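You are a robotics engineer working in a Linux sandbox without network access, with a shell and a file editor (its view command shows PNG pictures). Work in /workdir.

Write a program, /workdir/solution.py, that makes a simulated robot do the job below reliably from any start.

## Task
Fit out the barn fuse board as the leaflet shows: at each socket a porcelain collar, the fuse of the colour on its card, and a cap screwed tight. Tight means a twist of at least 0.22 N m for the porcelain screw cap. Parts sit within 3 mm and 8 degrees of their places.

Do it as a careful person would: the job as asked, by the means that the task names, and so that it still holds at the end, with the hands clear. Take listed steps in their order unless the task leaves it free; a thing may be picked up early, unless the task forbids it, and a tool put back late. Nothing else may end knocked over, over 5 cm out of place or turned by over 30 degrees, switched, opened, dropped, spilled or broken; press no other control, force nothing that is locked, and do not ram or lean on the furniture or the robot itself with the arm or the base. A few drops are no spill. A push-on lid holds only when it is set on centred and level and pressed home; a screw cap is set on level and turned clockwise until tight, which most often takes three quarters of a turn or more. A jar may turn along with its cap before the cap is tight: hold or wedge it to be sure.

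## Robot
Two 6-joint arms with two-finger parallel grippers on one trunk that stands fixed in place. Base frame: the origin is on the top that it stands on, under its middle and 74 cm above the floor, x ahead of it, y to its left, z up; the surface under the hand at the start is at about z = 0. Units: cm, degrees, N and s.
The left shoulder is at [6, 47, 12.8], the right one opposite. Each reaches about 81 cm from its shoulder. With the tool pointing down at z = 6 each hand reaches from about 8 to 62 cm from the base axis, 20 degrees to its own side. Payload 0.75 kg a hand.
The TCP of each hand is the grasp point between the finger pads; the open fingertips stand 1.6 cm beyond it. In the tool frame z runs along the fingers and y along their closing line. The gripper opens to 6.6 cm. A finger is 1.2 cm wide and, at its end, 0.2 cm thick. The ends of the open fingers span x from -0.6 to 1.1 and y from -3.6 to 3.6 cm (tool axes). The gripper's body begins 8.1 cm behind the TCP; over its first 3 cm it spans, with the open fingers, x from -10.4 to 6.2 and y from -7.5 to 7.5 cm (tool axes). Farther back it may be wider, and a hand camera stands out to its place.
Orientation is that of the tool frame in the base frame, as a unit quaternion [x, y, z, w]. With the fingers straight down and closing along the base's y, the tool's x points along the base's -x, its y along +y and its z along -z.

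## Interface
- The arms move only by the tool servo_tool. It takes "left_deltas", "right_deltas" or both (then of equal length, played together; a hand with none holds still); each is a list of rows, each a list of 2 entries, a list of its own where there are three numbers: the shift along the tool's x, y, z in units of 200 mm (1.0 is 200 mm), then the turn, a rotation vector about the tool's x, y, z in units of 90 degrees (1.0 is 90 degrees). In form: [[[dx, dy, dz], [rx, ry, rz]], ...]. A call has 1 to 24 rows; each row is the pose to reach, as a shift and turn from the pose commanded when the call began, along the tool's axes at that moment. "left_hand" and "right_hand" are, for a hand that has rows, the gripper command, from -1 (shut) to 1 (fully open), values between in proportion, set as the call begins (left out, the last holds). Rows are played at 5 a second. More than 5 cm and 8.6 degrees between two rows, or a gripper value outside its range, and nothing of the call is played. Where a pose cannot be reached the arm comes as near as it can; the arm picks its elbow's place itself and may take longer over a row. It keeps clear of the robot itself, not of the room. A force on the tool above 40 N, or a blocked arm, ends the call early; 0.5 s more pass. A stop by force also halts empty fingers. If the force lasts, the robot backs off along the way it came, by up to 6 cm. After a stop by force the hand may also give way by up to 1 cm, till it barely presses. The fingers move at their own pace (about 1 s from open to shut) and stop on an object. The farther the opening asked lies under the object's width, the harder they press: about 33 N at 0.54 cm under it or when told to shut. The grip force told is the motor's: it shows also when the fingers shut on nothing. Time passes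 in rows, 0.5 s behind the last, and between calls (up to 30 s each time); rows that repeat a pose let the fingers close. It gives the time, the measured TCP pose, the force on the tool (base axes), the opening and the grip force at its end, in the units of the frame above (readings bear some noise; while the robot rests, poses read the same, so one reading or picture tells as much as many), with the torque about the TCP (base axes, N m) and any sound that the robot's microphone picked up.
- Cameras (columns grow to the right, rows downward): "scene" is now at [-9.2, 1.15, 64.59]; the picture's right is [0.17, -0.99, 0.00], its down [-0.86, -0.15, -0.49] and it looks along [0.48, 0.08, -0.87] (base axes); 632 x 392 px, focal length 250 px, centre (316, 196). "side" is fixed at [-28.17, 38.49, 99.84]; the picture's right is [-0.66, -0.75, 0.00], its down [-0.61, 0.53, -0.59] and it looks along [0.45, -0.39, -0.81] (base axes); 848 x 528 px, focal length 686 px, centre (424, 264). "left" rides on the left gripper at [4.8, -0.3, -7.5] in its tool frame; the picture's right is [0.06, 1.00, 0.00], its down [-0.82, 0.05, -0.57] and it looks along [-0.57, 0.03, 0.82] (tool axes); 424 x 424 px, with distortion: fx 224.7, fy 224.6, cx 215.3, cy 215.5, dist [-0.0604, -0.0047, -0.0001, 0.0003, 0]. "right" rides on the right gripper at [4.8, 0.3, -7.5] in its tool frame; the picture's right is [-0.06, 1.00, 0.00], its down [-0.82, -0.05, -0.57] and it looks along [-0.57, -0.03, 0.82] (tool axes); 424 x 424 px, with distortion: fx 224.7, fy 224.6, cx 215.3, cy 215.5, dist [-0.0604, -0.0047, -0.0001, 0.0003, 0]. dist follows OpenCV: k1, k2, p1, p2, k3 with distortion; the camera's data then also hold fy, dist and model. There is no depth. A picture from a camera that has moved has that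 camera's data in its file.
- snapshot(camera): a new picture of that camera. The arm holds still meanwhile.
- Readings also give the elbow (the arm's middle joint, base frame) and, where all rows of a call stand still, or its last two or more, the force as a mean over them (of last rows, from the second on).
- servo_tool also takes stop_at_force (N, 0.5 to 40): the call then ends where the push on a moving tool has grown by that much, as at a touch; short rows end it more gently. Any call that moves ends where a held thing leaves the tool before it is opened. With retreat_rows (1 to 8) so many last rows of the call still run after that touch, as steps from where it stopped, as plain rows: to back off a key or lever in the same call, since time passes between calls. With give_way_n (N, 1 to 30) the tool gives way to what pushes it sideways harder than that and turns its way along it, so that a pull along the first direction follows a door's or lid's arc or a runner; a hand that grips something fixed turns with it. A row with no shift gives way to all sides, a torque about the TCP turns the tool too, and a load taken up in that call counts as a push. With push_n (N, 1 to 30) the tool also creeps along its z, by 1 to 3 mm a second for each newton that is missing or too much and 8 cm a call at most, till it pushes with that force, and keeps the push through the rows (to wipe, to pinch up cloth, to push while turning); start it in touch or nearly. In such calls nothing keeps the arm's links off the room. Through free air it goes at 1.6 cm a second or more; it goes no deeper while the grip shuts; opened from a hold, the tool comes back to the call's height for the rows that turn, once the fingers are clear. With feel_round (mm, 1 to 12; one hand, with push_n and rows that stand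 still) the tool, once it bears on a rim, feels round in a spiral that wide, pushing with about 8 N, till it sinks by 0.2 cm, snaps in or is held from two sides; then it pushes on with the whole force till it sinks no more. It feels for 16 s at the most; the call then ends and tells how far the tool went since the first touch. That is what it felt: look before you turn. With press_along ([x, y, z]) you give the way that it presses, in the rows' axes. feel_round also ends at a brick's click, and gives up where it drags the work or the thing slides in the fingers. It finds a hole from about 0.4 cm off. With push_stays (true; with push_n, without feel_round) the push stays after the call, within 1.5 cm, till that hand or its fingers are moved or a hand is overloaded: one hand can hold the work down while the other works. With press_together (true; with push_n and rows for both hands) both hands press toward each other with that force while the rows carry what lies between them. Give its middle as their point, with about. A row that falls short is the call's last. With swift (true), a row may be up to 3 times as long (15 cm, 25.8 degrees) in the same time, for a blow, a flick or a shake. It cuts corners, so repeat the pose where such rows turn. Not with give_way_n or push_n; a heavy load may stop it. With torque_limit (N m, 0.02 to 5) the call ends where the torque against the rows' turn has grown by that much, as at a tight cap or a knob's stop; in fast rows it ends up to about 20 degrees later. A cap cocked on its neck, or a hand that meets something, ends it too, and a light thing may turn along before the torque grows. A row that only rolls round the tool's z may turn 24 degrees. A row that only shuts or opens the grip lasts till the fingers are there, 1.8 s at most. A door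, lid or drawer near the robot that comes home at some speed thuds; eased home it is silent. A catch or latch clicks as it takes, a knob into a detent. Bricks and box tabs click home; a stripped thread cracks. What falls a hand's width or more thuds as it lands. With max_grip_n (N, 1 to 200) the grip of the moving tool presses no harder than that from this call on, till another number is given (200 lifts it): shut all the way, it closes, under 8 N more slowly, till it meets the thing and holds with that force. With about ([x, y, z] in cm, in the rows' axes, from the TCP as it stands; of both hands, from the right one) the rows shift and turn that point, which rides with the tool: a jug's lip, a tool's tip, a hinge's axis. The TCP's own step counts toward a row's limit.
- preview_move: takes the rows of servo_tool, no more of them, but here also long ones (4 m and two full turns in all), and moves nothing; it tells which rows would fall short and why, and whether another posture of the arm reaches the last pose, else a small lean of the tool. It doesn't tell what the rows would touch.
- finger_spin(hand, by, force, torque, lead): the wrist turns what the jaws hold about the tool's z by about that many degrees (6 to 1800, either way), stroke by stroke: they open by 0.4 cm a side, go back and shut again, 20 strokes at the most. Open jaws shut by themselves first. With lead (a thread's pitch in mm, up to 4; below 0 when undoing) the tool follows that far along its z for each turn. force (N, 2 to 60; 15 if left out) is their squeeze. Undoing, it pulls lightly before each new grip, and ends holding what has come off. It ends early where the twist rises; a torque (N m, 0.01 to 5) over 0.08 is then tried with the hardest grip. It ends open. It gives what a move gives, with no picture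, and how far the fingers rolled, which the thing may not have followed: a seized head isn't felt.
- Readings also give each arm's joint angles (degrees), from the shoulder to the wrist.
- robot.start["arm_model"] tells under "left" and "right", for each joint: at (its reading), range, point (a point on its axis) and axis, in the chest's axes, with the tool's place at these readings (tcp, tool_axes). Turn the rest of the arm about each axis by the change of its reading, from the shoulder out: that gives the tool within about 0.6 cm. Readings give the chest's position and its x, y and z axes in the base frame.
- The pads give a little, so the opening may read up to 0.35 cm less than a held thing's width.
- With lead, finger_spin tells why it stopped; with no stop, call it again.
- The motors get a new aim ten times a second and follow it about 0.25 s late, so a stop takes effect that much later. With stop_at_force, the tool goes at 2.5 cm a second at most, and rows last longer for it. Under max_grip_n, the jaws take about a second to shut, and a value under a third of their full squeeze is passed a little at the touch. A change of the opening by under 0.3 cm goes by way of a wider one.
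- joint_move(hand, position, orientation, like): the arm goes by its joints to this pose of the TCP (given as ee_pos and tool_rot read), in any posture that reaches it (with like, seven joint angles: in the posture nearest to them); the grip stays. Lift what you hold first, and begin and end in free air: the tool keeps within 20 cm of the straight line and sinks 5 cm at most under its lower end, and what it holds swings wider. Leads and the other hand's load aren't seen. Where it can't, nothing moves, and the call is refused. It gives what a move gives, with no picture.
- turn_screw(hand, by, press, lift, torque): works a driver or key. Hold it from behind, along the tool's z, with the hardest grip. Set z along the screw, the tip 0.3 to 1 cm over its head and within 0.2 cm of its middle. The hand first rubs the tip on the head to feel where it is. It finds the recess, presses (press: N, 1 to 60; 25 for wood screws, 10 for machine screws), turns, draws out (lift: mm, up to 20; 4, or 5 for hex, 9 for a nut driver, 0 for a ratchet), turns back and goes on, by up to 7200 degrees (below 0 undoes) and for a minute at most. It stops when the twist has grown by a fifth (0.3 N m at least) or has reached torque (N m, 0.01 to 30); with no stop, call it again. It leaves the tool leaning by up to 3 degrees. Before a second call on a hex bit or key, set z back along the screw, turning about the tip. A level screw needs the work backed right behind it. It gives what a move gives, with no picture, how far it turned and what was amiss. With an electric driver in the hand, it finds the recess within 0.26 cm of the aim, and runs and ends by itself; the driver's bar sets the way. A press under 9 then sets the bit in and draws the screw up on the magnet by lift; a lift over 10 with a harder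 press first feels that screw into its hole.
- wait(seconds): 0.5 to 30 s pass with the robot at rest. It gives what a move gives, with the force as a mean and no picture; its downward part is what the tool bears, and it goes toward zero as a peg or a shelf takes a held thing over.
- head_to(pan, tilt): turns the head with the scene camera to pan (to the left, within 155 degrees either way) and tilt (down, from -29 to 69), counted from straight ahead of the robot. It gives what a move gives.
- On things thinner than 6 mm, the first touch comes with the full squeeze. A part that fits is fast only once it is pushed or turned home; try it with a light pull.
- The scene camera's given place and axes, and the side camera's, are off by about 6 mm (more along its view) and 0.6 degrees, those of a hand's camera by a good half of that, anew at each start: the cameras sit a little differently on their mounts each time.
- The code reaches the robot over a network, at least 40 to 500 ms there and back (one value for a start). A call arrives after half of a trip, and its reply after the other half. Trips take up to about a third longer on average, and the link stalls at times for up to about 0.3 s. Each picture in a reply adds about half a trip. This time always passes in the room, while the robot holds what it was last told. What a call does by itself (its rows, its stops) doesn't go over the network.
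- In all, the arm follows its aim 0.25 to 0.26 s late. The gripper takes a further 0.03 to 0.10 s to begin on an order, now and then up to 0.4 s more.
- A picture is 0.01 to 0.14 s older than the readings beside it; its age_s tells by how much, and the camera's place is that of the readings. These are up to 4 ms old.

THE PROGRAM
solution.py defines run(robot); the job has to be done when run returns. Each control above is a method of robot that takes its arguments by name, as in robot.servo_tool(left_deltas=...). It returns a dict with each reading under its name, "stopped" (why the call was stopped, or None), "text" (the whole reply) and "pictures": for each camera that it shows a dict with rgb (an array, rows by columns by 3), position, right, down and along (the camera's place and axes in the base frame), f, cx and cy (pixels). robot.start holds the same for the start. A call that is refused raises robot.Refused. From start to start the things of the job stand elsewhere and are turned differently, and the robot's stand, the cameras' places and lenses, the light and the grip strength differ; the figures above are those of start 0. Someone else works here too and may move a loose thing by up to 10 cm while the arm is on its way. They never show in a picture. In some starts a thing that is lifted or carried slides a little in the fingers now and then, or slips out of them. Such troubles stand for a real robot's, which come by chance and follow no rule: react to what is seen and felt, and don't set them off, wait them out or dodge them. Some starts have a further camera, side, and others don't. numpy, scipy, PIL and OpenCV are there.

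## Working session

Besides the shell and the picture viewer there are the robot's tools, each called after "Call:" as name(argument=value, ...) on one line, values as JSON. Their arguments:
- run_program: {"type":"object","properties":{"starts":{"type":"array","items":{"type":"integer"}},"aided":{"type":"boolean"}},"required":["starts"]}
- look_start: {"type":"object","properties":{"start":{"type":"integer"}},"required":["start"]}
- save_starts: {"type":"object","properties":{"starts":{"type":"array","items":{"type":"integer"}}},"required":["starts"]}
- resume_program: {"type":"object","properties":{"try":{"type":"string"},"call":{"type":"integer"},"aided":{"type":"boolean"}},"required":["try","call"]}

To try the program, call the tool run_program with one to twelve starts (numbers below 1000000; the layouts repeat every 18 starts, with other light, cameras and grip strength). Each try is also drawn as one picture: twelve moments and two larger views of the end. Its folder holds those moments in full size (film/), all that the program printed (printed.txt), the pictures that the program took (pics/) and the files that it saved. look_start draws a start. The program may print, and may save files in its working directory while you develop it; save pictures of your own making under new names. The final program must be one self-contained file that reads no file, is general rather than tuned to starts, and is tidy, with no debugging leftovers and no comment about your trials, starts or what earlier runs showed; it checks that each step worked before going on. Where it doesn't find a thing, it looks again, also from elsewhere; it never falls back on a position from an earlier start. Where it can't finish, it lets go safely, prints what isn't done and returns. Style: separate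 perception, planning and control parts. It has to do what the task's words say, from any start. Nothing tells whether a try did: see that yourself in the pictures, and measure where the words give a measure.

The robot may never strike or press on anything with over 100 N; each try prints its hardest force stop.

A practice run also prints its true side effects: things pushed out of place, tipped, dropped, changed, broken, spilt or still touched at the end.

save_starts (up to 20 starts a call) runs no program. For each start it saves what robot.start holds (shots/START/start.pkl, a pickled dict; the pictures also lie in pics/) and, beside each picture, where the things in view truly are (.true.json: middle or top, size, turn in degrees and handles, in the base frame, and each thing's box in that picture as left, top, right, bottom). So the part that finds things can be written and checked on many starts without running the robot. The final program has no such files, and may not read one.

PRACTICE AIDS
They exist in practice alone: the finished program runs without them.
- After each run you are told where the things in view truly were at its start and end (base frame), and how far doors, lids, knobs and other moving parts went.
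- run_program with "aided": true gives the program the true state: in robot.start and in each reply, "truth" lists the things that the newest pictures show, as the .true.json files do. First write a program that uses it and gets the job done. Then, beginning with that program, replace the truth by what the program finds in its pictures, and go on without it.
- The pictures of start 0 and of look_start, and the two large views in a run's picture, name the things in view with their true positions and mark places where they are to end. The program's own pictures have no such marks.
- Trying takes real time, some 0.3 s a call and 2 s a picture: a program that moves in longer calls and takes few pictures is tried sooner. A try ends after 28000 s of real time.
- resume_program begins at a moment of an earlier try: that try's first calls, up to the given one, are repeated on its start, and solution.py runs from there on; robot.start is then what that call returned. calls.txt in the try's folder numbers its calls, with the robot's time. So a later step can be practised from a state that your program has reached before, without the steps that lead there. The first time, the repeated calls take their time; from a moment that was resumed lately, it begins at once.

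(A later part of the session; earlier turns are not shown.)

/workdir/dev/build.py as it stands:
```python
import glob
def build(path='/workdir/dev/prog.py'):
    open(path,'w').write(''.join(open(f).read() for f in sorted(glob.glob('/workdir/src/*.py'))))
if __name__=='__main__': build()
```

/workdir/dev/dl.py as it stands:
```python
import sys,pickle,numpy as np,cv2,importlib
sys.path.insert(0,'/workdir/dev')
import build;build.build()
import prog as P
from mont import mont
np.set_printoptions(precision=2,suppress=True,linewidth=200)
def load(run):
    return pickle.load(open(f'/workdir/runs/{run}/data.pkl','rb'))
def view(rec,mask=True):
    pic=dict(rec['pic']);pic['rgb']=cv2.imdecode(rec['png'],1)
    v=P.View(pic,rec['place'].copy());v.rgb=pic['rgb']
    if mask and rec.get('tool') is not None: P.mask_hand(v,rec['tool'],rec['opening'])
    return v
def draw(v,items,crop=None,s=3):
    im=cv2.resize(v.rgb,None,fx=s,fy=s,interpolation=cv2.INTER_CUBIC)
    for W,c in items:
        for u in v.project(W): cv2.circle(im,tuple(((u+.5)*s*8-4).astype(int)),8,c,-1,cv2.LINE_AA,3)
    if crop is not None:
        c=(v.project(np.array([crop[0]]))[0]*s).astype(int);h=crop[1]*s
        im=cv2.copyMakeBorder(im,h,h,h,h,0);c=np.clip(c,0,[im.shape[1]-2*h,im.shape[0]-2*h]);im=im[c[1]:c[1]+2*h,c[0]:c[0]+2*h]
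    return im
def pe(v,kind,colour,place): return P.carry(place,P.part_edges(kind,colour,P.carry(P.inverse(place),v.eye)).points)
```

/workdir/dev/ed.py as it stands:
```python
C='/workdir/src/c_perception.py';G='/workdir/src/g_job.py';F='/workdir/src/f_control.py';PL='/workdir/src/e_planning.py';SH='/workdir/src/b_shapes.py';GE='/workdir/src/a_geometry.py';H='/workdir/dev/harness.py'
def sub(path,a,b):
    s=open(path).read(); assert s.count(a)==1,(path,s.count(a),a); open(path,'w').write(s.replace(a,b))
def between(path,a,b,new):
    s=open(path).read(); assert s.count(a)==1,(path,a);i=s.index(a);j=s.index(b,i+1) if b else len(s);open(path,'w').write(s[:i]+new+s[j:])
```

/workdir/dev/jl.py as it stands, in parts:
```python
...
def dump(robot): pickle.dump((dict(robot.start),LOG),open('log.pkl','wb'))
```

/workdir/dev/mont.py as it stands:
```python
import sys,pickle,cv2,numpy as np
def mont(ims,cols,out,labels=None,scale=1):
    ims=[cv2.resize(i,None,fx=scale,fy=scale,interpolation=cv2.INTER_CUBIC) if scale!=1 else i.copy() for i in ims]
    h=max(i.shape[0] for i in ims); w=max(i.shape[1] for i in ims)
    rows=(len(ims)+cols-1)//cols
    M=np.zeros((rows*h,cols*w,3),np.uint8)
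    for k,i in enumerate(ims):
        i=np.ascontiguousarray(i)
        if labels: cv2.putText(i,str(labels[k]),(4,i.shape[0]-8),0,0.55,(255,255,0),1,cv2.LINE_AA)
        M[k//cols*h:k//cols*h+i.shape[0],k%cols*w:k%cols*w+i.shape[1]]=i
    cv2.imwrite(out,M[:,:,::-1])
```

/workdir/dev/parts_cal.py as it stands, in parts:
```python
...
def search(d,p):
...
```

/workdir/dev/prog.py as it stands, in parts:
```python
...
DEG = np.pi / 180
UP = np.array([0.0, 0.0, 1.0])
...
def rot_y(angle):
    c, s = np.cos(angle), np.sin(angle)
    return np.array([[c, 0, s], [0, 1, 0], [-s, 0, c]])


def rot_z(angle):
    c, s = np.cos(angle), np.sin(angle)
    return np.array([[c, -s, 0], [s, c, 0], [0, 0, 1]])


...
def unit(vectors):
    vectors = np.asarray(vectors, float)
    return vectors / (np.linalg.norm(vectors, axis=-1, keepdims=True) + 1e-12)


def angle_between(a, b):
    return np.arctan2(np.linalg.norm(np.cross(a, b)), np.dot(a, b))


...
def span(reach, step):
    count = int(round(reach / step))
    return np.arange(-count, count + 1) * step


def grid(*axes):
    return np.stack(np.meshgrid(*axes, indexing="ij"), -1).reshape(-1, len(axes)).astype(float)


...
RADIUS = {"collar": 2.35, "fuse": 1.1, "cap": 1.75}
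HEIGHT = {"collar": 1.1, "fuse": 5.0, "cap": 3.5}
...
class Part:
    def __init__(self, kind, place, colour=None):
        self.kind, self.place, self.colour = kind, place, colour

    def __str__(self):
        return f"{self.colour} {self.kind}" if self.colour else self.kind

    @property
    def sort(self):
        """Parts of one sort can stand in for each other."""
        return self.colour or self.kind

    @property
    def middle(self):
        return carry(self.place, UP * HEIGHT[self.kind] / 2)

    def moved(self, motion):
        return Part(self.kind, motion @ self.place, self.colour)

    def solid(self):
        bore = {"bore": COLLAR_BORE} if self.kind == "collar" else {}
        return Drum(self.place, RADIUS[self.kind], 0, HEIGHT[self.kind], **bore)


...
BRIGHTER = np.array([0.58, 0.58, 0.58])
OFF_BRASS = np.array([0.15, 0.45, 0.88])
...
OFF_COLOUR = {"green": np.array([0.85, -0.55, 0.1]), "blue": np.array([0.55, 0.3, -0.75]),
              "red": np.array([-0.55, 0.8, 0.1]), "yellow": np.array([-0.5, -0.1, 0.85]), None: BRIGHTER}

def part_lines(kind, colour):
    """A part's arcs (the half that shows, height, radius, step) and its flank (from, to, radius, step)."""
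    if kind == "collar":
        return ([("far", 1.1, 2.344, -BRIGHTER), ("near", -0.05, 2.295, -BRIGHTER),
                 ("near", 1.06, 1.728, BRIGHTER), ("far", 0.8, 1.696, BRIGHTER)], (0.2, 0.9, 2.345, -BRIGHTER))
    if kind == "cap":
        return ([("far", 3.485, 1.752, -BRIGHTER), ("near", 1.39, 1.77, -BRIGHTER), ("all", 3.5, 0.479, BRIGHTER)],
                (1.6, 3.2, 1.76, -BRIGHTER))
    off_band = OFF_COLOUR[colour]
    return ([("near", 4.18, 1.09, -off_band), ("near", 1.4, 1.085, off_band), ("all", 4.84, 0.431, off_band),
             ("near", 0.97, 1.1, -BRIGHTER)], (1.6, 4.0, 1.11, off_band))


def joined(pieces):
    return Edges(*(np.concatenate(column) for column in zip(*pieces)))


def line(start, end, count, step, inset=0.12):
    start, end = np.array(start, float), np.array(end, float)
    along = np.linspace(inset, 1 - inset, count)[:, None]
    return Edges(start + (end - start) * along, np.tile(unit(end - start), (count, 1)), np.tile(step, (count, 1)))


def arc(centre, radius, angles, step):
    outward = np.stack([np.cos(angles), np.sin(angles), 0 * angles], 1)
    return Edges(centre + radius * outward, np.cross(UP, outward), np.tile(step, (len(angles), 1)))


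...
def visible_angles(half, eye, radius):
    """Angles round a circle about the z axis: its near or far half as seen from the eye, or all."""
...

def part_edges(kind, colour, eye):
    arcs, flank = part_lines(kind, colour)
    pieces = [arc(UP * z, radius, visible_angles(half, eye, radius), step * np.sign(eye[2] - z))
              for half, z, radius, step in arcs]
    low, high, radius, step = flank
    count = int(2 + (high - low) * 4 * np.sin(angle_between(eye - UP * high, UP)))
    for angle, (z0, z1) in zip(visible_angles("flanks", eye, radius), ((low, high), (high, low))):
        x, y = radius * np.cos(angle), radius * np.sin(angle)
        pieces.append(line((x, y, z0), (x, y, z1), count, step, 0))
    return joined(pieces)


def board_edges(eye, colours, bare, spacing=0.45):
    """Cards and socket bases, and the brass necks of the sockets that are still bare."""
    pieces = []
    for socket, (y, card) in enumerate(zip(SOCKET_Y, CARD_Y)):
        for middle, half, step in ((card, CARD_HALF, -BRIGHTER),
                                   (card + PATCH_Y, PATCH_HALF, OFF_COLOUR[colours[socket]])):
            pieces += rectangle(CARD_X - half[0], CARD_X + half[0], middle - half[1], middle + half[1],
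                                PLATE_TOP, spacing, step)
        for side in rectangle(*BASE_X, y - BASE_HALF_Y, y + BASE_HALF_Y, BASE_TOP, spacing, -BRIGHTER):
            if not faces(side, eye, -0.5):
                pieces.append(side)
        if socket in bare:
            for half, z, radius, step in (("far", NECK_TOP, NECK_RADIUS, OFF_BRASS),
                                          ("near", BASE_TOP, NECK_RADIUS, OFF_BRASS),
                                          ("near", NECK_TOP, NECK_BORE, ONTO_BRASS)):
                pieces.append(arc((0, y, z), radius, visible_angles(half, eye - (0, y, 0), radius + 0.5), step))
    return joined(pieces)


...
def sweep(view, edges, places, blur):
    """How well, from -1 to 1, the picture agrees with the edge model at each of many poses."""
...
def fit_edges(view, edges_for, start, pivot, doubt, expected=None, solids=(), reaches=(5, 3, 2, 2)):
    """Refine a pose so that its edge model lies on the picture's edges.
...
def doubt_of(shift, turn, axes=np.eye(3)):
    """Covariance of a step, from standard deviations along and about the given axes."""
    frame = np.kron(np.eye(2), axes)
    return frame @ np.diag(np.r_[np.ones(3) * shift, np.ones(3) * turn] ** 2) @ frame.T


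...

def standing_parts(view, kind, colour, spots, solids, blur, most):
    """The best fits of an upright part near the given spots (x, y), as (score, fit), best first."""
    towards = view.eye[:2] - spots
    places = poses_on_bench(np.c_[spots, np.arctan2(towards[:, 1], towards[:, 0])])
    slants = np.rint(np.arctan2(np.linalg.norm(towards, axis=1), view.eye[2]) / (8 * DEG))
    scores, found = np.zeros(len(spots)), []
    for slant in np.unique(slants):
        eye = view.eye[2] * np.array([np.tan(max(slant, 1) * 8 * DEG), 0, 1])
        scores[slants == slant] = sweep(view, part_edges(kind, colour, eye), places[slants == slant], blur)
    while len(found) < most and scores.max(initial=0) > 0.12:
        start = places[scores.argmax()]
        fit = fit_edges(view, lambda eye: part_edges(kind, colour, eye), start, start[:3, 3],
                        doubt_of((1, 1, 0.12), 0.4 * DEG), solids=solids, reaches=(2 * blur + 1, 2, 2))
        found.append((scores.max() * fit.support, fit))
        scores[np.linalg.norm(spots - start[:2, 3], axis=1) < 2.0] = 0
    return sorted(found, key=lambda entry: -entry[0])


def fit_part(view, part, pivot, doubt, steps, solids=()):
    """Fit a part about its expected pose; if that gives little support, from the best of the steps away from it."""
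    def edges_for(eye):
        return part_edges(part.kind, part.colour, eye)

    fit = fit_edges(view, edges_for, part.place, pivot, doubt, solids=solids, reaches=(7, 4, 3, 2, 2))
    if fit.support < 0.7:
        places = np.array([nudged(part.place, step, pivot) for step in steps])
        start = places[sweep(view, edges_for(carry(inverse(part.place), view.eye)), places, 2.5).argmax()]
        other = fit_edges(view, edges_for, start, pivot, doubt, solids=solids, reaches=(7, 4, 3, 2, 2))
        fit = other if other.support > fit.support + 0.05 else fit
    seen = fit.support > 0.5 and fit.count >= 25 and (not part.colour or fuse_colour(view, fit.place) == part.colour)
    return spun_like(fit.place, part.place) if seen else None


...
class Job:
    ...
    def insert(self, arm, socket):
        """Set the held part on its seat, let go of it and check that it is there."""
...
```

Call:
run_program(starts=[18,19,20,21], aided=true)

```text
start 18: the program ran to its end; ended at 836 s after 324 calls; force stops 0; side effects: none; picture: runs/017_start18/film.png
truly, at the start (base frame, cm): porcelain collar middle [22.1, 27.5, 0.6], turned 155.0 degrees; green fuse cartridge middle [29.3, 35.2, 2.5], turned -118.0 degrees; porcelain collar middle [29.4, 48.4, 0.6], turned -122.0 degrees; blue fuse cartridge middle [6.2, 15.4, 2.5], turned 2.0 degrees; porcelain collar middle [34.4, 25.3, 0.6], turned -100.0 degrees; red fuse cartridge middle [29.2, -13.0, 2.5], turned 155.0 degrees; porcelain collar middle [47.6, 31.0, 0.6], turned 138.0 degrees; yellow fuse cartridge middle [12.7, -1.3, 2.5], turned -42.0 degrees; porcelain screw cap middle [16.3, -18.1, 1.7], turned -143.0 degrees; porcelain screw cap middle [8.7, -26.5, 1.7], turned -92.0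 degrees; porcelain screw cap middle [24.0, -20.0, 1.7], turned 73.0 degrees; porcelain screw cap middle [16.6, -34.0, 1.7], turned 83.0 degrees
truly, at the end (base frame, cm): porcelain collar middle [21.5, 27.0, 0.6], turned 159.0 degrees; green fuse cartridge middle [29.8, 38.3, 1.1], turned 171.0 degrees; porcelain collar middle [29.4, 48.4, 0.6], turned -122.0 degrees; blue fuse cartridge middle [9.7, 13.1, 4.7], turned 12.0 degrees; porcelain collar middle [34.4, 25.3, 0.6], turned -100.0 degrees; red fuse cartridge middle [29.2, -13.0, 2.5], turned 155.0 degrees; porcelain collar middle [19.9, 36.8, 2.4], turned -26.0 degrees; yellow fuse cartridge middle [12.7, -1.3, 2.5], turned -42.0 degrees; porcelain screw cap middle [16.3, -18.1, 1.7], turned -143.0 degrees; porcelain screw cap middle [8.7, -26.5, 1.7], turned -92.0 degrees; porcelain screw cap middle [24.0, -20.0, 1.7], turned 73.0 degrees; porcelain screw cap middle [16.6, -34.0, 1.7], turned 83.0 degrees; fuse block middle [11.5, 18.0, 1.1], turned -90.0 degrees; fuse board leaflet middle [49.5, -1.6, 13.3], turned -80.0 degrees

start 19: the program ran to its end; ended at 631 s after 290 calls; force stops 0; side effects: none; picture: runs/017_start19/film.png
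truly, at the start (base frame, cm): porcelain collar middle [34.8, 22.5, 0.6], turned 89.0 degrees; green fuse cartridge middle [46.2, -17.7, 2.5], turned 149.0 degrees; porcelain collar middle [45.5, 28.0, 0.6], turned 123.0 degrees; blue fuse cartridge middle [14.9, 13.8, 2.5], turned -47.0 degrees; porcelain collar middle [51.2, 9.8, 0.6], turned 145.0 degrees; red fuse cartridge middle [52.8, -7.1, 2.5], turned -143.0 degrees; porcelain collar middle [59.7, 38.1, 0.6], turned 62.0 degrees; yellow fuse cartridge middle [21.4, -4.4, 2.5], turned 124.0 degrees; porcelain screw cap middle [17.3, -17.2, 1.7], turned 44.0 degrees; porcelain screw cap middle [24.0, -23.7, 1.7], turned -45.0 degrees; porcelain screw cap middle [35.7, -24.8, 1.7], turned 26.0 degrees; porcelain screw cap middle [30.7, -39.1, 1.7], turned 23.0 degrees; fuse block middle [26.5, 13.0, 1.1], turned -90.0 degrees; fuse board leaflet middle [68.3, 6.0, 13.3], turned -88.0 degrees
truly, at the end (base frame, cm): porcelain collar middle [39.6, 29.4, 0.6], turned 102.0 degrees; green fuse cartridge middle [45.9, -17.5, 2.5], turned 151.0 degrees; porcelain collar middle [45.4, 21.0, 0.6], turned 109.0 degrees; blue fuse cartridge middle [14.3, 13.8, 2.5], turned -48.0 degrees; porcelain collar middle [51.2, 9.8, 0.6], turned 145.0 degrees; red fuse cartridge middle [50.7, -14.9, 1.1], turned -153.0 degrees; porcelain collar middle [59.7, 38.1, 0.6], turned 62.0 degrees; yellow fuse cartridge middle [27.8, -8.9, 1.1], turned 100.0 degrees; porcelain screw cap middle [12.8, -11.5, 1.7], turned 36.0 degrees; porcelain screw cap middle [41.7, -18.6, 1.7], turned -27.0 degrees; porcelain screw cap middle [34.1, -22.5, 1.8], turned 39.0 degrees; porcelain screw cap middle [26.2, -45.2, 1.7], turned 21.0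 degrees; fuse block middle [26.5, 13.0, 1.1], turned -90.0 degrees; fuse board leaflet middle [68.3, 6.0, 13.3], turned -88.0 degrees

start 20: the program ran to its end; ended at 651 s after 260 calls; force stops 0; side effects: none; picture: runs/017_start20/film.png
truly, at the start (base frame, cm): porcelain collar middle [37.2, 28.3, 0.6], turned -66.0 degrees; green fuse cartridge middle [27.0, 31.5, 2.5], turned 170.0 degrees; porcelain collar middle [33.9, 43.2, 0.6], turned 72.0 degrees; blue fuse cartridge middle [10.5, 22.2, 2.5], turned -27.0 degrees; porcelain collar middle [47.2, 31.8, 0.6], turned -77.0 degrees; red fuse cartridge middle [16.4, -4.1, 2.5], turned 148.0 degrees; porcelain collar middle [42.2, 42.7, 0.6], turned 58.0 degrees; yellow fuse cartridge middle [23.7, 0.2, 2.5], turned -174.0 degrees; porcelain screw cap middle [8.4, -3.2, 1.7], turned 107.0 degrees; porcelain screw cap middle [27.6, -34.8, 1.7], turned -55.0 degrees; porcelain screw cap middle [26.2, -15.6, 1.7], turned 60.0 degrees; porcelain screw cap middle [35.9, -28.2, 1.7], turned -177.0 degrees; fuse block middle [21.5, 18.0, 1.1], turned -90.0 degrees; fuse board leaflet middle [63.0, -1.8, 13.3], turned -77.0 degrees
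truly, at the end (base frame, cm): porcelain collar middle [40.9, 34.4, 0.6], turned -63.0 degrees; green fuse cartridge middle [27.0, 31.5, 2.5], turned 170.0 degrees; porcelain collar middle [33.9, 43.2, 0.6], turned 72.0 degrees; blue fuse cartridge middle [10.5, 22.2, 2.5], turned -27.0 degrees; porcelain collar middle [47.2, 31.8, 0.6], turned -77.0 degrees; red fuse cartridge middle [16.4, -4.1, 2.5], turned 148.0 degrees; porcelain collar middle [48.7, 20.8, 0.6], turned 40.0 degrees; yellow fuse cartridge middle [23.7, 0.2, 2.5], turned -174.0 degrees; porcelain screw cap middle [8.4, -3.2, 1.7], turned 107.0 degrees; porcelain screw cap middle [27.6, -34.8, 1.7], turned -55.0 degrees; porcelain screw cap middle [26.2, -15.6, 1.7], turned 60.0 degrees; porcelain screw cap middle [35.9, -28.2, 1.7], turned -177.0 degrees; fuse block middle [21.5, 18.0, 1.1], turned -90.0 degrees

start 21: the program ran to its end; ended at 580 s after 288 calls; force stops 0; side effects: none; picture: runs/017_start21/film.png
truly, at the start (base frame, cm): porcelain collar middle [31.5, 34.6, 0.6], turned 92.0 degrees; green fuse cartridge middle [23.0, 0.8, 2.5], turned 6.0 degrees; porcelain collar middle [25.5, 49.9, 0.6], turned 102.0 degrees; blue fuse cartridge middle [48.3, 13.4, 2.5], turned -148.0 degrees; porcelain collar middle [48.3, 21.9, 0.6], turned -19.0 degrees; red fuse cartridge middle [10.7, 5.2, 2.5], turned 119.0 degrees; porcelain collar middle [43.8, 31.5, 0.6], turned -35.0 degrees; yellow fuse cartridge middle [20.8, 40.2, 2.5], turned 163.0 degrees; porcelain screw cap middle [15.6, -9.3, 1.7], turned -117.0 degrees; porcelain screw cap middle [33.6, -24.0, 1.7], turned -59.0 degrees; porcelain screw cap middle [47.9, -17.9, 1.7], turned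 89.0 degrees; porcelain screw cap middle [28.5, -32.6, 1.7], turned -43.0 degrees; fuse block middle [21.5, 18.0, 1.1], turned -90.0 degrees; fuse board leaflet middle [65.0, 3.2, 13.3], turned -97.0 degrees
truly, at the end (base frame, cm): porcelain collar middle [31.5, 34.6, 0.6], turned 92.0 degrees; green fuse cartridge middle [20.1, 2.1, 1.1], turned -39.0 degrees; porcelain collar middle [25.5, 49.9, 0.6], turned 102.0 degrees; blue fuse cartridge middle [46.5, 14.5, 1.1], turned 149.0 degrees; porcelain collar middle [48.8, 22.2, 0.6], turned -19.0 degrees; red fuse cartridge middle [16.8, 6.3, 1.1], turned -122.0 degrees; porcelain collar middle [35.0, 16.1, 4.8], turned -45.0 degrees; yellow fuse cartridge middle [21.3, 40.2, 2.5], turned 162.0 degrees; porcelain screw cap middle [25.1, -4.6, 1.8], turned -83.0 degrees; porcelain screw cap middle [42.4, -25.8, 1.7], turned 165.0 degrees; porcelain screw cap middle [47.9, -14.5, 1.7], turned 86.0 degrees; porcelain screw cap middle [32.5, -27.8, 1.8], turned 0.0 degrees; fuse board leaflet middle [65.0, 3.2, 13.3], turned -97.0 degrees; fuse block middle [21.5, 18.0, 1.1], turned -90.0 degrees
```

```bash
cd /workdir && cp keep/v1.py solution.py; grep -h "DROP\|SETBACK\|Error" runs/017_*/log.txt | cut -c1-200
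```

```text
[58 140s] DROP collar 1 11 [22.4 27.7  5.7] [([21.5, 27.0, 0.6], 0, 159.0)]
[82 193s] DROP collar 20 36 [27.7 23.1 26. ] [([19.9, 36.8, 2.4], 90, -26.0)]
[103 232s] DROP blue fuse 6 14 [ 9.7 13.3 11.6] [([9.7, 13.1, 4.7], 0, 12.0)]
[111 254s] SETBACK ('the green fuse is not where it stood',) ['run', 'g', 'pick', 'see_standing']
[141 337s] SETBACK ('the red fuse is not where it stood',) ['run', 'g', 'pick', 'see_standing']
[171 421s] SETBACK ('the yellow fuse is not where it stood',) ['run', 'g', 'pick', 'see_standing']
[202 503s] SETBACK ('the cap is not where it stood',) ['run', 'g', 'pick', 'see_standing']
[233 584s] SETBACK ('the cap is not where it stood',) ['run', 'g', 'pick', 'see_standing']
[263 673s] SETBACK ('the right arm was stopped: out of reach',) ['travel_to', 'travel', 'follow', 'follow']
[295 756s] SETBACK ('the cap is not where it stood',) ['run', 'g', 'pick', 'see_standing']
[59 144s] DROP collar 2 24 [35.5 22.7  5.5] [([35.0, 22.4, 0.6], 0, 90.0)]
[82 190s] DROP collar 8 18 [46.5 21.7 11. ] [([39.6, 29.4, 0.6], 0, 102.0), ([45.4, 21.0, 0.6], 0, 109.0)]
[107 240s] DROP green fuse 0 18 [ 46.9 -17.    5.9] [([45.9, -17.5, 2.5], 0, 151.0)]
[131 292s] DROP blue fuse 3 19 [15.4 14.2  9.4] [([14.3, 13.8, 2.5], 0, -48.0)]
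[161 354s] DROP red fuse 9 11 [42.4 -3.8 11.1] [([50.7, -14.9, 1.1], 90, -153.0)]
[184 404s] DROP yellow fuse 12 19 [32.8 -6.7 11.3] [([27.8, -8.9, 1.1], 90, 100.0)]
[210 466s] DROP cap 0 19 [ 17.7 -16.8   5.1] [([12.8, -11.5, 1.7], 180, 36.0)]
[238 530s] DROP cap 11 21 [34.7 -9.5 14.2] [([41.7, -18.6, 1.7], 180, -27.0)]
[261 574s] DROP cap 6 21 [ 36.4 -34.   12.1] [([26.2, -45.2, 1.7], 0, 21.0)]
[284 618s] DROP cap 3 12 [ 36.5 -24.6  10. ] [([34.1, -22.5, 1.8], 90, 39.0)]
[60 140s] DROP collar 15 30 [48.5 20.4 12.5] [([48.7, 20.8, 0.6], 0, 40.0)]
[64 148s] SETBACK ('the collar is not where it stood',) ['run', 'g', 'pick', 'see_standing']
[71 165s] SETBACK ('the green fuse is not where it stood',) ['run', 'g', 'pick', 'see_standing']
[78 183s] SETBACK ('the blue fuse is not where it stood',) ['run', 'g', 'pick', 'see_standing']
[86 205s] SETBACK ('the yellow fuse is not where it stood',) ['run', 'g', 'pick', 'see_standing']
[97 237s] SETBACK ('the red fuse is not where it stood',) ['run', 'g', 'pick', 'see_standing']
[132 332s] SETBACK ('the cap is not where it stood',) ['run', 'g', 'pick', 'see_standing']
[165 418s] SETBACK ('the cap is not where it stood',) ['run', 'g', 'pick', 'see_standing']
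[197 499s] SETBACK ('the cap is not where it stood',) ['run', 'g', 'pick', 'see_standing']
[229 576s] SETBACK ('the cap is not where it stood',) ['run', 'g', 'pick', 'see_standing']
[59 141s] DROP collar 12 14 [35.2 16.5 10.4] [([35.0, 16.1, 4.8], 0, -45.0)]
[83 186s] DROP collar 4 20 [48.6 22.5 10.2] [([48.8, 22.2, 0.6], 0, -19.0)]
[106 231s] DROP green fuse 10 19 [29.3  6.9 11.3] [([21.6, 1.3, 1.1], 90, -55.0)]
[133 281s] DROP blue fuse 7 14 [44.2 11.5 11.3] [([46.5, 14.5, 1.1], 90, 149.0)]
[157 330s] DROP red fuse 13 27 [20.2  1.3 11.8] [([15.9, 4.8, 1.1], 90, -122.0)]
[180 375s] DROP yellow fuse 0 28 [20.9 40.3  5.9] [([21.3, 40.2, 2.5], 0, 162.0)]
[203 414s] DROP cap 7 15 [ 33.6 -24.2  11.7] [([32.5, -27.8, 1.8], 90, 0.0)]
[229 468s] DROP cap 9 17 [24.9 -6.  10.3] [([25.1, -4.6, 1.8], 90, -83.0)]
[258 523s] DROP cap 3 19 [ 33.8 -23.8   9.6] [([42.4, -25.8, 1.7], 180, 165.0)]
[282 566s] DROP cap 5 16 [ 47.4 -12.9  10.1] [([47.9, -14.5, 1.7], 0, 86.0)]
```

```bash
cd /workdir && python - <<'E'
import sys;sys.path.insert(0,'dev')
from dl import *
import re
ims=[];lab=[];DS=[]
for s in (18,19,21):
    D=load(f'017_start{s}')['data']
    for l in open(f'runs/017_start{s}/log.txt'):
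        if 'DROP' in l:
            n=int(l[1:].split()[0]);name=re.search(r'DROP ([a-z ]+) \d',l)[1];T=eval(l[l.index('[(['):])[0]
            recs=[r for r in D if n-6<=r['n']<=n+9 and r['caller'] in('run','scene')]
            DS.append((s,n,name,T,recs))
            if T[1]:
                for r in [r for r in recs if r['n']>n][-2:]:
                    v=view(r);ims.append(draw(v,[],(np.array(T[0]),55),2));lab.append(f'{s}/{r["n"]} {T[1]}')
pickle.dump(DS,open('dev/drops.pkl','wb'))
mont(ims,7,'v/drops.png',lab)
E
```

```text
(no output)
```

View /workdir/v/drops.png

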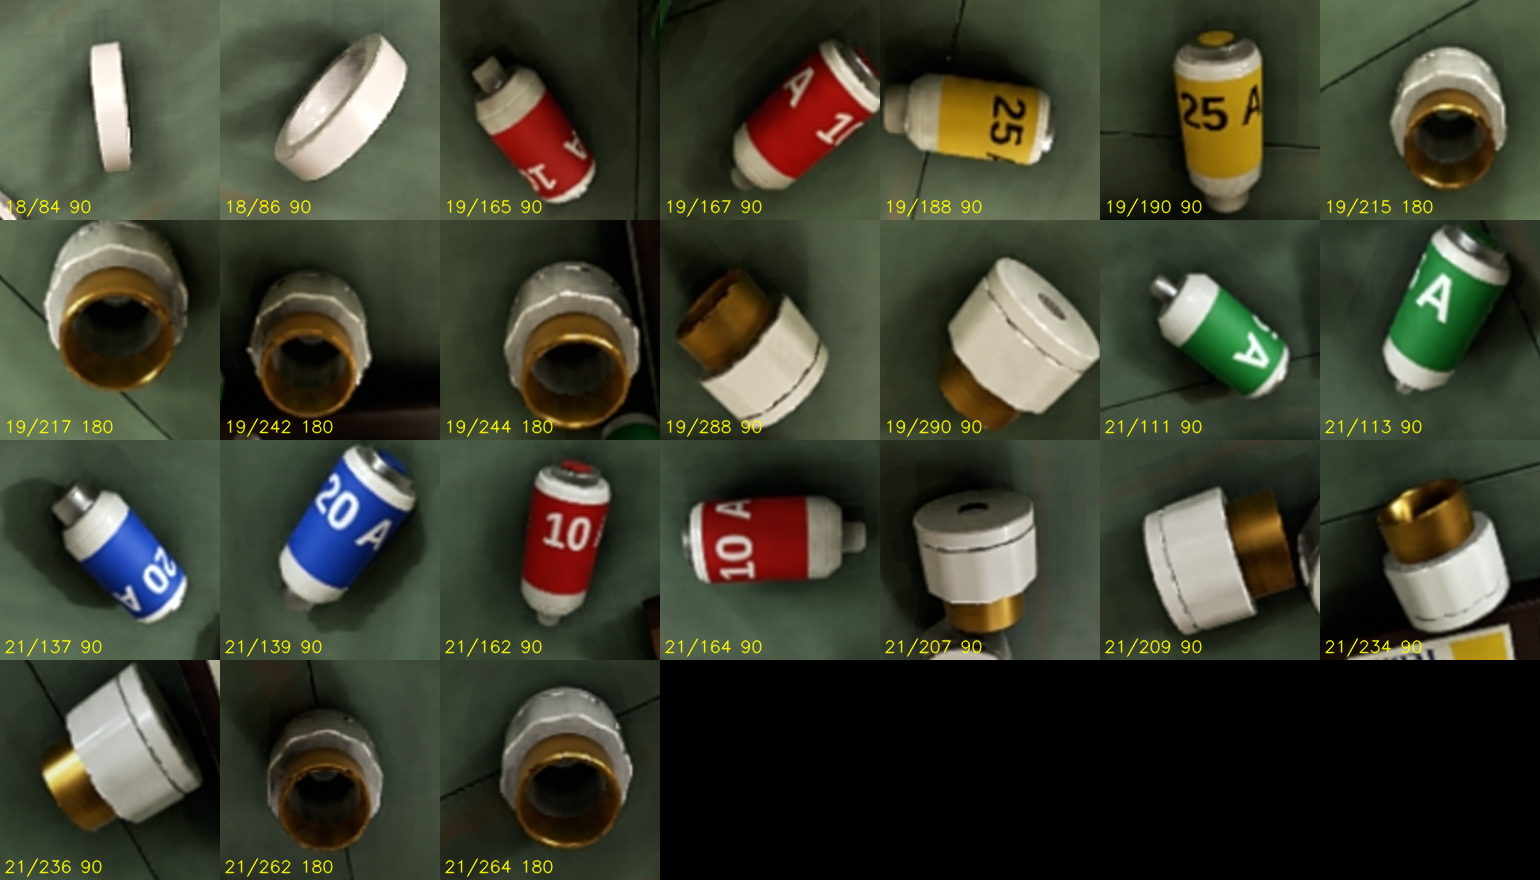

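```bash
cd /workdir && awk -F'[][ ]' '$2>=258 && $2<=266' runs/017_start18/log.txt | grep -v "fit " | cut -c1-700; echo; awk -F'[][ ]' '$2>=468 && $2<=474' runs/015_start31/log.txt | grep -v "fit " | cut -c1-500; echo;  awk -F'[][ ]' '$2>=381 && $2<=385' runs/015_start33/log.txt | grep -v "fit " | cut -c1-500
```

```text
[259 659s]   move r 21.63 to [26. -6. 21.] err [-0.28  0.1  -0.07] dq [ 24.55 -13.32  19.44   0.07  -6.27  -0.23] eq [ 0.24  0.02  0.09  0.32 -0.    0.04]
[261 665s]   move r 19.94 to [ 14. -22.  21.] err [-0.05 -0.06 -0.1 ] dq [  8.21 -36.87  37.72  -0.38  -0.9    0.12] eq [ 0.26 -0.21  0.36 -0.28 -0.28  0.43]
[262 665s] SURVEY [('blu', 8, 16), ('col', 21, 28), ('col', 35, 26), ('col', 29, 49), ('cap', 16, -35), ('gre', 28, 39), ('cap', 16, -18), ('red', 29, -13), ('yel', 13, -1), ('cap', 8, -27), ('cap', 24, -20), ('col', 21, 39)]
[262 665s] STEP pick ('cap', array([ 16.5, -34.7,   0.1]))
[262 665s] PICK_FOR_SOCKET cap ('right', np.float64(7.7), 30)
[263 673s] REPLY servo_tool None ["right hand out of reach, approached as far as the arm can: row 21 (row 21: the arm would meet the robot's body; short by 1.1 cm and 0.0 degrees)", "right joints allow a turn about the tool's z of: [290.0, -50.0]"]
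[263 673s] SETBACK ('the right arm was stopped: out of reach',) ['travel_to', 'travel', 'follow', 'follow']
[263 673s] STEP recover
[264 675s] grip 6.6 -> 6.59 0.0
[265 677s]   move r 4.40 to [ 17.3 -34.9  13. ] err [ 0.06  0.08 -0.14] dq [ 0.   -5.46 -6.05 -1.52 10.    5.95] eq [-0.21  0.22  0.26  0.41 -0.43 -0.59]
[265 677s] STEP survey

[470 1149s] TURN_CAP True -40.1 0.47
[471 1151s] REPLY servo_tool None ["left hand out of reach, approached as far as the arm can: row 1 (row 1: the arm can't take that pose from this posture; short by 0.0 cm and 3.0 degrees)", "left joints allow a turn about the tool's z of: [210.0, -130.0]"]
[471 1151s] grip 5.0 -> 5.02 0.1
[472 1153s]   move l 2.65 to [30.1  1.4 10.1] err [ 0.16 -0.25  0.99] dq [ 0.   -1.01 -3.36  0.    4.37 -0.01] eq [-0.03 -0.94 -0.28  0.15 -0.42  0.02]
[473 1153s] SEE_FITTED True cap [-0.04 -0.03  4.11] [-0.3 -0.2] ([30.0, 1.3, 5.9], 0)
[473 1153s] PICK_FOR_SOCKET cap ('right', np.float64(0.0), 0)
[473 1153s] STEP pick ('cap', array([ 13.4, -25.8,  -0. ]))
[473 1153s] PICK_FOR_SOCKET cap ('right', np.float64(0.0), 0)

[382 866s] TURN_CAP True -34.7 0.45
[383 867s] REPLY servo_tool None ["right hand out of reach, approached as far as the arm can: row 1 (row 1: the arm can't take that pose from this posture; short by 0.0 cm and 3.0 degrees)", "right joints allow a turn about the tool's z of: [210.0, -140.0]"]
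[383 867s] grip 5.0 -> 4.99 0.0
[384 869s]   move r 2.65 to [25.  -1.2 10. ] err [-0.09  0.19  1.16] dq [ 0.   -1.32 -2.97  0.01  4.29 -0.02] eq [ 0.15 -1.35  0.03  0.09 -0.29 -0.14]
[385 869s] SEE_FITTED True cap [-0.02  0.08  4.08] [ 0.1 -0.2] ([25.0, -1.3, 5.9], 0)
[385 869s] PICK_FOR_SOCKET cap ('right', np.float64(0.2), 0)
[385 869s] PICK_FOR_SOCKET cap ('right', np.float64(0.1), 0)
[385 869s] STEP pick ('cap', array([ 28.8, -44.1,   0. ]))
[385 869s] PICK_FOR_SOCKET cap ('right', np.float64(0.1), 0)
```

```bash
cd /workdir && python - <<'E'
import sys;sys.path.insert(0,'dev')
from ed import *
between(C,'def part_lines(','def joined(','''# Slants, from the part's axis, at which a line of it is seen.
FROM_ABOVE, FROM_BELOW, FROM_ALL_SIDES = (0, 90 * DEG), (90 * DEG, np.pi), (0, np.pi)
ON_TOP, FROM_BESIDE, UNDERNEATH = (0, 68 * DEG), (62 * DEG, 135 * DEG), (125 * DEG, np.pi)


def part_lines(kind, colour):
    """A part's arcs (the half that shows, height, radius, step, slants) and flanks (from, to, radius, step, slants)."""
    if kind == "collar":
        return ([("far", 1.1, 2.344, -BRIGHTER, FROM_ABOVE), ("near", 1.1, 2.32, BRIGHTER, FROM_BELOW),
                 ("near", -0.05, 2.295, -BRIGHTER, FROM_ABOVE), ("far", 0, 2.344, BRIGHTER, FROM_BELOW),
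                 ("near", 1.06, 1.728, BRIGHTER, ON_TOP), ("far", 0.8, 1.696, BRIGHTER, ON_TOP)],
                [(0.2, 0.9, 2.345, -BRIGHTER, FROM_ALL_SIDES)])
    if kind == "cap":
        return ([("far", 3.485, 1.752, -BRIGHTER, FROM_ABOVE), ("near", 3.485, 1.752, BRIGHTER, FROM_BELOW),
                 ("near", 1.39, 1.77, -BRIGHTER, (0, 97 * DEG)), ("all", 3.5, 0.479, BRIGHTER, ON_TOP),
                 ("near", 1.39, 1.35, -OFF_BRASS, (97 * DEG, 160 * DEG)), ("near", 0, 1.35, OFF_BRASS, (62 * DEG, 90 * DEG)),
                 ("far", 0, 1.35, -OFF_BRASS, FROM_BELOW)],
                [(1.6, 3.2, 1.76, -BRIGHTER, FROM_ALL_SIDES), (0.15, 0.85, 1.35, OFF_BRASS, FROM_BESIDE)])
    off_band = OFF_COLOUR[colour]
    return ([("near", 4.18, 1.09, -off_band, FROM_ALL_SIDES), ("near", 1.4, 1.085, off_band, FROM_ALL_SIDES),
             ("all", 4.84, 0.431, off_band, ON_TOP), ("near", 0.97, 1.1, -BRIGHTER, ON_TOP),
             ("near", 0.6, 0.8, -BRIGHTER, (68 * DEG, 110 * DEG)), ("near", 4.6, 1.08, BRIGHTER, FROM_BELOW)],
            [(1.6, 4.0, 1.11, off_band, FROM_ALL_SIDES), (0.95, 1.3, 1.1, -BRIGHTER, FROM_BESIDE)])


''')
between(C,'def part_edges(','def board_edges(','''def part_edges(kind, colour, eye):
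    def slant_at(z):
        return angle_between(eye - UP * z, UP)

    arcs, flanks = part_lines(kind, colour)
    pieces = [arc(UP * z, radius, visible_angles(half, eye, radius), step)
              for half, z, radius, step, (least, most) in arcs if least <= slant_at(z) <= most]
    for low, high, radius, step, (least, most) in flanks:
        if least <= slant_at(low) <= most:
            count = int(2 + (high - low) * 4 * np.sin(slant_at(high)))
            for angle, (z0, z1) in zip(visible_angles("flanks", eye, radius), ((low, high), (high, low))):
                x, y = radius * np.cos(angle), radius * np.sin(angle)
                pieces.append(line((x, y, z0), (x, y, z1), count, step, 0))
    return joined(pieces)


''')
between(C,'def standing_parts(','def fit_part(','''def likely_parts(view, kind, colour, middles, axes, solids, blur, most):
    """The best fits of a part near the given middles and axes, as (score, fit), best first."""
    towards = view.eye - middles
    along = (towards * axes).sum(1)
    across = towards - along[:, None] * axes
    places = np.tile(np.eye(4), (len(middles), 1, 1))
    places[:, :3] = np.stack([unit(across), np.cross(axes, unit(across)), axes, middles - axes * HEIGHT[kind] / 2], -1)
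    slants = np.rint(np.arctan2(np.linalg.norm(across, axis=1), along) / (8 * DEG)).clip(1, 21) * 8 * DEG
    scores, found = np.zeros(len(middles)), []
    for slant in np.unique(slants):
        alike = slants == slant
        eye = UP * HEIGHT[kind] / 2 + rot_y(slant) @ UP * np.linalg.norm(towards[alike], axis=1).mean()
        scores[alike] = sweep(view, part_edges(kind, colour, eye), places[alike], blur)
    while len(found) < most and scores.max(initial=0) > 0.12:
        best = scores.argmax()
        standing = Part(kind, places[best]).stands
        doubt = doubt_of((1, 1, 0.12), 0.4 * DEG) if standing else doubt_of((1, 1, 0.3), np.array([5, 5, 12]) * DEG)
        fit = fit_edges(view, lambda eye: part_edges(kind, colour, eye), places[best], middles[best], doubt,
                        solids=solids, reaches=(2 * blur + 1, 2, 2) if standing else (2 * blur + 1, 3, 2, 2))
        found.append((scores[best] * fit.support, fit))
        scores[np.linalg.norm((middles - middles[best])[:, :2], axis=1) < 2.0] = 0
    return sorted(found, key=lambda entry: -entry[0])


def standing_parts(view, kind, colour, spots, solids, blur, most):
    middles = np.c_[spots, np.full(len(spots), HEIGHT[kind] / 2)]
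    return likely_parts(view, kind, colour, middles, np.tile(UP, (len(spots), 1)), solids, blur, most)


''')
sub(SH,'''    def moved(self, motion):''','''    @property
    def axis(self):
        return self.place[:3, 2]

    @property
    def stands(self):
        """Whether it is upright on the bench."""
        return self.axis[2] > 0.99 and self.place[2, 3] < 0.6

    def moved(self, motion):''')
E
cat > dev/t_fall.py <<'E'
from dl import *
DS=pickle.load(open('/workdir/dev/drops.pkl','rb'))
AX=np.array([P.UP,-P.UP]+[P.rot_z(h)@[1,0,0] for h in np.arange(18)*20*P.DEG])
ims=[];lab=[]
for s,n,name,T,recs in DS:
    if not T[1]: continue
    kind=name.split()[-1];colour=name.split()[0] if kind=='fuse' else None
    for r in [r for r in recs if r['n']>n]:
        v=view(r);sp=np.array(T[0][:2])+P.grid(P.span(3,.4),P.span(3,.4))
        def run(AX):
            axes=np.tile(AX,(len(sp),1));mid=np.c_[np.repeat(sp,len(AX),0),np.where(abs(axes[:,2])>.5,P.HEIGHT[kind]/2,P.RADIUS[kind])]
            return P.likely_parts(v,kind,colour,mid,axes,[],2.0,1)
        F=run(AX)
        if not F: print(s,r['n'],name,'none');continue
        sc,f=F[0];p=P.Part(kind,f.place);o=run(AX[AX@p.axis<0.5])
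        print(s,r['n'],name,f'score {sc:.2f} sup {f.support:.2f} n {f.count}',p.middle-T[0],round(np.degrees(np.arccos(p.axis[2]))),T[1],'other',[(round(a,2),round(b.support,2),round(np.degrees(P.angle_between(b.place[:3,2],p.axis)))) for a,b in o],'slant',round(np.degrees(P.angle_between(p.axis,v.eye-p.middle))))
        ims.append(draw(v,[(pe(v,kind,colour,f.place),(255,0,255))],(p.middle,36),3));lab.append(f'{s}/{r["n"]}')
mont(ims,7,'/workdir/v/fall.png',lab)
E
cd dev && python t_fall.py | sed 's/np.float64//g'
```

```text
18 84 collar score 0.84 sup 1.00 n 45 [-0.    0.05  0.01] 92 90 other [((0.8), (1.0), 178)] slant 90
18 86 collar score 0.65 sup 1.00 n 50 [-0.14  0.14  0.04] 93 90 other [((0.63), (0.98), 179)] slant 76
19 163 red fuse score 0.62 sup 0.89 n 93 [ 0.66  0.68 -0.08] 96 90 other [((0.52), (0.78), 176)] slant 98
19 165 red fuse score 0.45 sup 0.72 n 57 [ 0.33  1.37 -0.25] 89 90 other [((0.46), (0.79), 176)] slant 67
19 167 red fuse score 0.36 sup 0.65 n 68 [ 0.69  1.02 -0.62] 83 90 other [((0.4), (0.82), 173)] slant 97
19 186 yellow fuse score 0.64 sup 0.98 n 83 [ 0.38  0.43 -0.05] 93 90 other [((0.44), (0.76), 179)] slant 81
19 188 yellow fuse score 0.51 sup 0.81 n 84 [0.43 0.38 0.01] 96 90 other [((0.37), (0.73), 176)] slant 97
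19 190 yellow fuse score 0.43 sup 0.87 n 67 [0.22 0.29 0.12] 88 90 other [((0.15), (0.37), 173)] slant 60
19 213 cap score 0.59 sup 0.93 n 42 [0.55 0.37 0.01] 177 180 other [((0.33), (0.63), 177)] slant 167
19 215 cap score 0.51 sup 0.74 n 48 [ 0.57  0.36 -0.1 ] 178 180 other [((0.24), (0.58), 100)] slant 157
19 217 cap score 0.46 sup 0.80 n 52 [ 0.4   0.33 -0.3 ] 178 180 other [((0.17), (0.46), 94)] slant 152
19 240 cap score 0.50 sup 0.75 n 48 [ 0.52  0.41 -0.32] 0 180 other [((0.24), (0.6), 82)] slant 17
19 242 cap score 0.28 sup 0.47 n 34 [ 0.85  1.41 -0.29] 84 180 other [((0.21), (0.58), 84)] slant 56
19 244 cap score 0.31 sup 0.54 n 39 [ 1.74  0.42 -0.32] 85 180 other [((0.3), (0.7), 104)] slant 53
19 286 cap score 0.41 sup 0.69 n 59 [-0.12  1.44  0.23] 87 90 other [((0.39), (0.72), 177)] slant 84
19 288 cap score 0.17 sup 0.31 n 26 [0.84 1.37 0.4 ] 96 90 other [((0.32), (0.59), 76)] slant 71
19 290 cap score 0.64 sup 0.88 n 58 [0.7  0.33 0.17] 90 90 other [((0.4), (0.66), 82)] slant 69
21 109 green fuse score 0.53 sup 0.81 n 84 [ 0.38  0.1  -0.23] 96 90 other [((0.39), (0.68), 178)] slant 93
21 111 green fuse score 0.41 sup 0.73 n 74 [-0.05  0.28  0.48] 97 90 other [((0.3), (0.61), 174)] slant 112
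21 113 green fuse score 0.39 sup 0.72 n 61 [ 0.33  0.11 -0.34] 93 90 other [((0.28), (0.65), 175)] slant 71
21 135 blue fuse score 0.63 sup 0.93 n 97 [ 0.19  0.4  -0.23] 97 90 other [((0.43), (0.72), 179)] slant 97
21 137 blue fuse score 0.69 sup 0.93 n 95 [-0.1   0.34  0.25] 95 90 other [((0.47), (0.78), 179)] slant 113
21 139 blue fuse score 0.45 sup 0.84 n 71 [ 0.28  0.56 -0.11] 89 90 other [((0.31), (0.66), 177)] slant 68
21 160 red fuse score 0.44 sup 0.70 n 73 [-0.34  0.45 -0.49] 88 90 other [((0.59), (0.94), 179)] slant 98
21 162 red fuse score 0.55 sup 0.92 n 78 [ 0.11  0.3  -0.29] 91 90 other [((0.39), (0.75), 179)] slant 70
21 164 red fuse score 0.44 sup 0.76 n 79 [ 0.22  0.22 -0.07] 97 90 other [((0.32), (0.71), 173)] slant 100
21 205 cap score 0.22 sup 0.36 n 31 [ 1.    1.31 -0.58] 83 90 other [((0.44), (0.78), 151)] slant 66
21 207 cap score 0.66 sup 0.98 n 57 [0.41 0.29 0.31] 91 90 other [((0.3), (0.52), 173)] slant 66
21 209 cap score 0.40 sup 0.71 n 60 [0.12 0.5  0.39] 94 90 other [((0.21), (0.38), 124)] slant 100
21 232 cap score 0.46 sup 0.76 n 65 [1.59 0.44 0.24] 92 90 other [((0.41), (0.76), 176)] slant 85
21 234 cap score 0.46 sup 0.77 n 43 [1.37 0.4  0.12] 90 90 other [((0.39), (0.72), 175)] slant 63
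21 236 cap score 0.45 sup 0.64 n 54 [ 1.63  0.38 -0.01] 91 90 other [((0.22), (0.4), 94)] slant 99
21 260 cap score 0.59 sup 0.93 n 43 [0.27 0.4  0.13] 178 180 other [((0.27), (0.63), 178)] slant 164
21 262 cap score 0.45 sup 0.82 n 53 [ 0.34  0.44 -0.28] 179 180 other [((0.14), (0.44), 84)] slant 155
21 264 cap score 0.51 sup 0.89 n 39 [ 0.12  0.39 -0.  ] 176 180 other [((0.22), (0.54), 93)] slant 158
```

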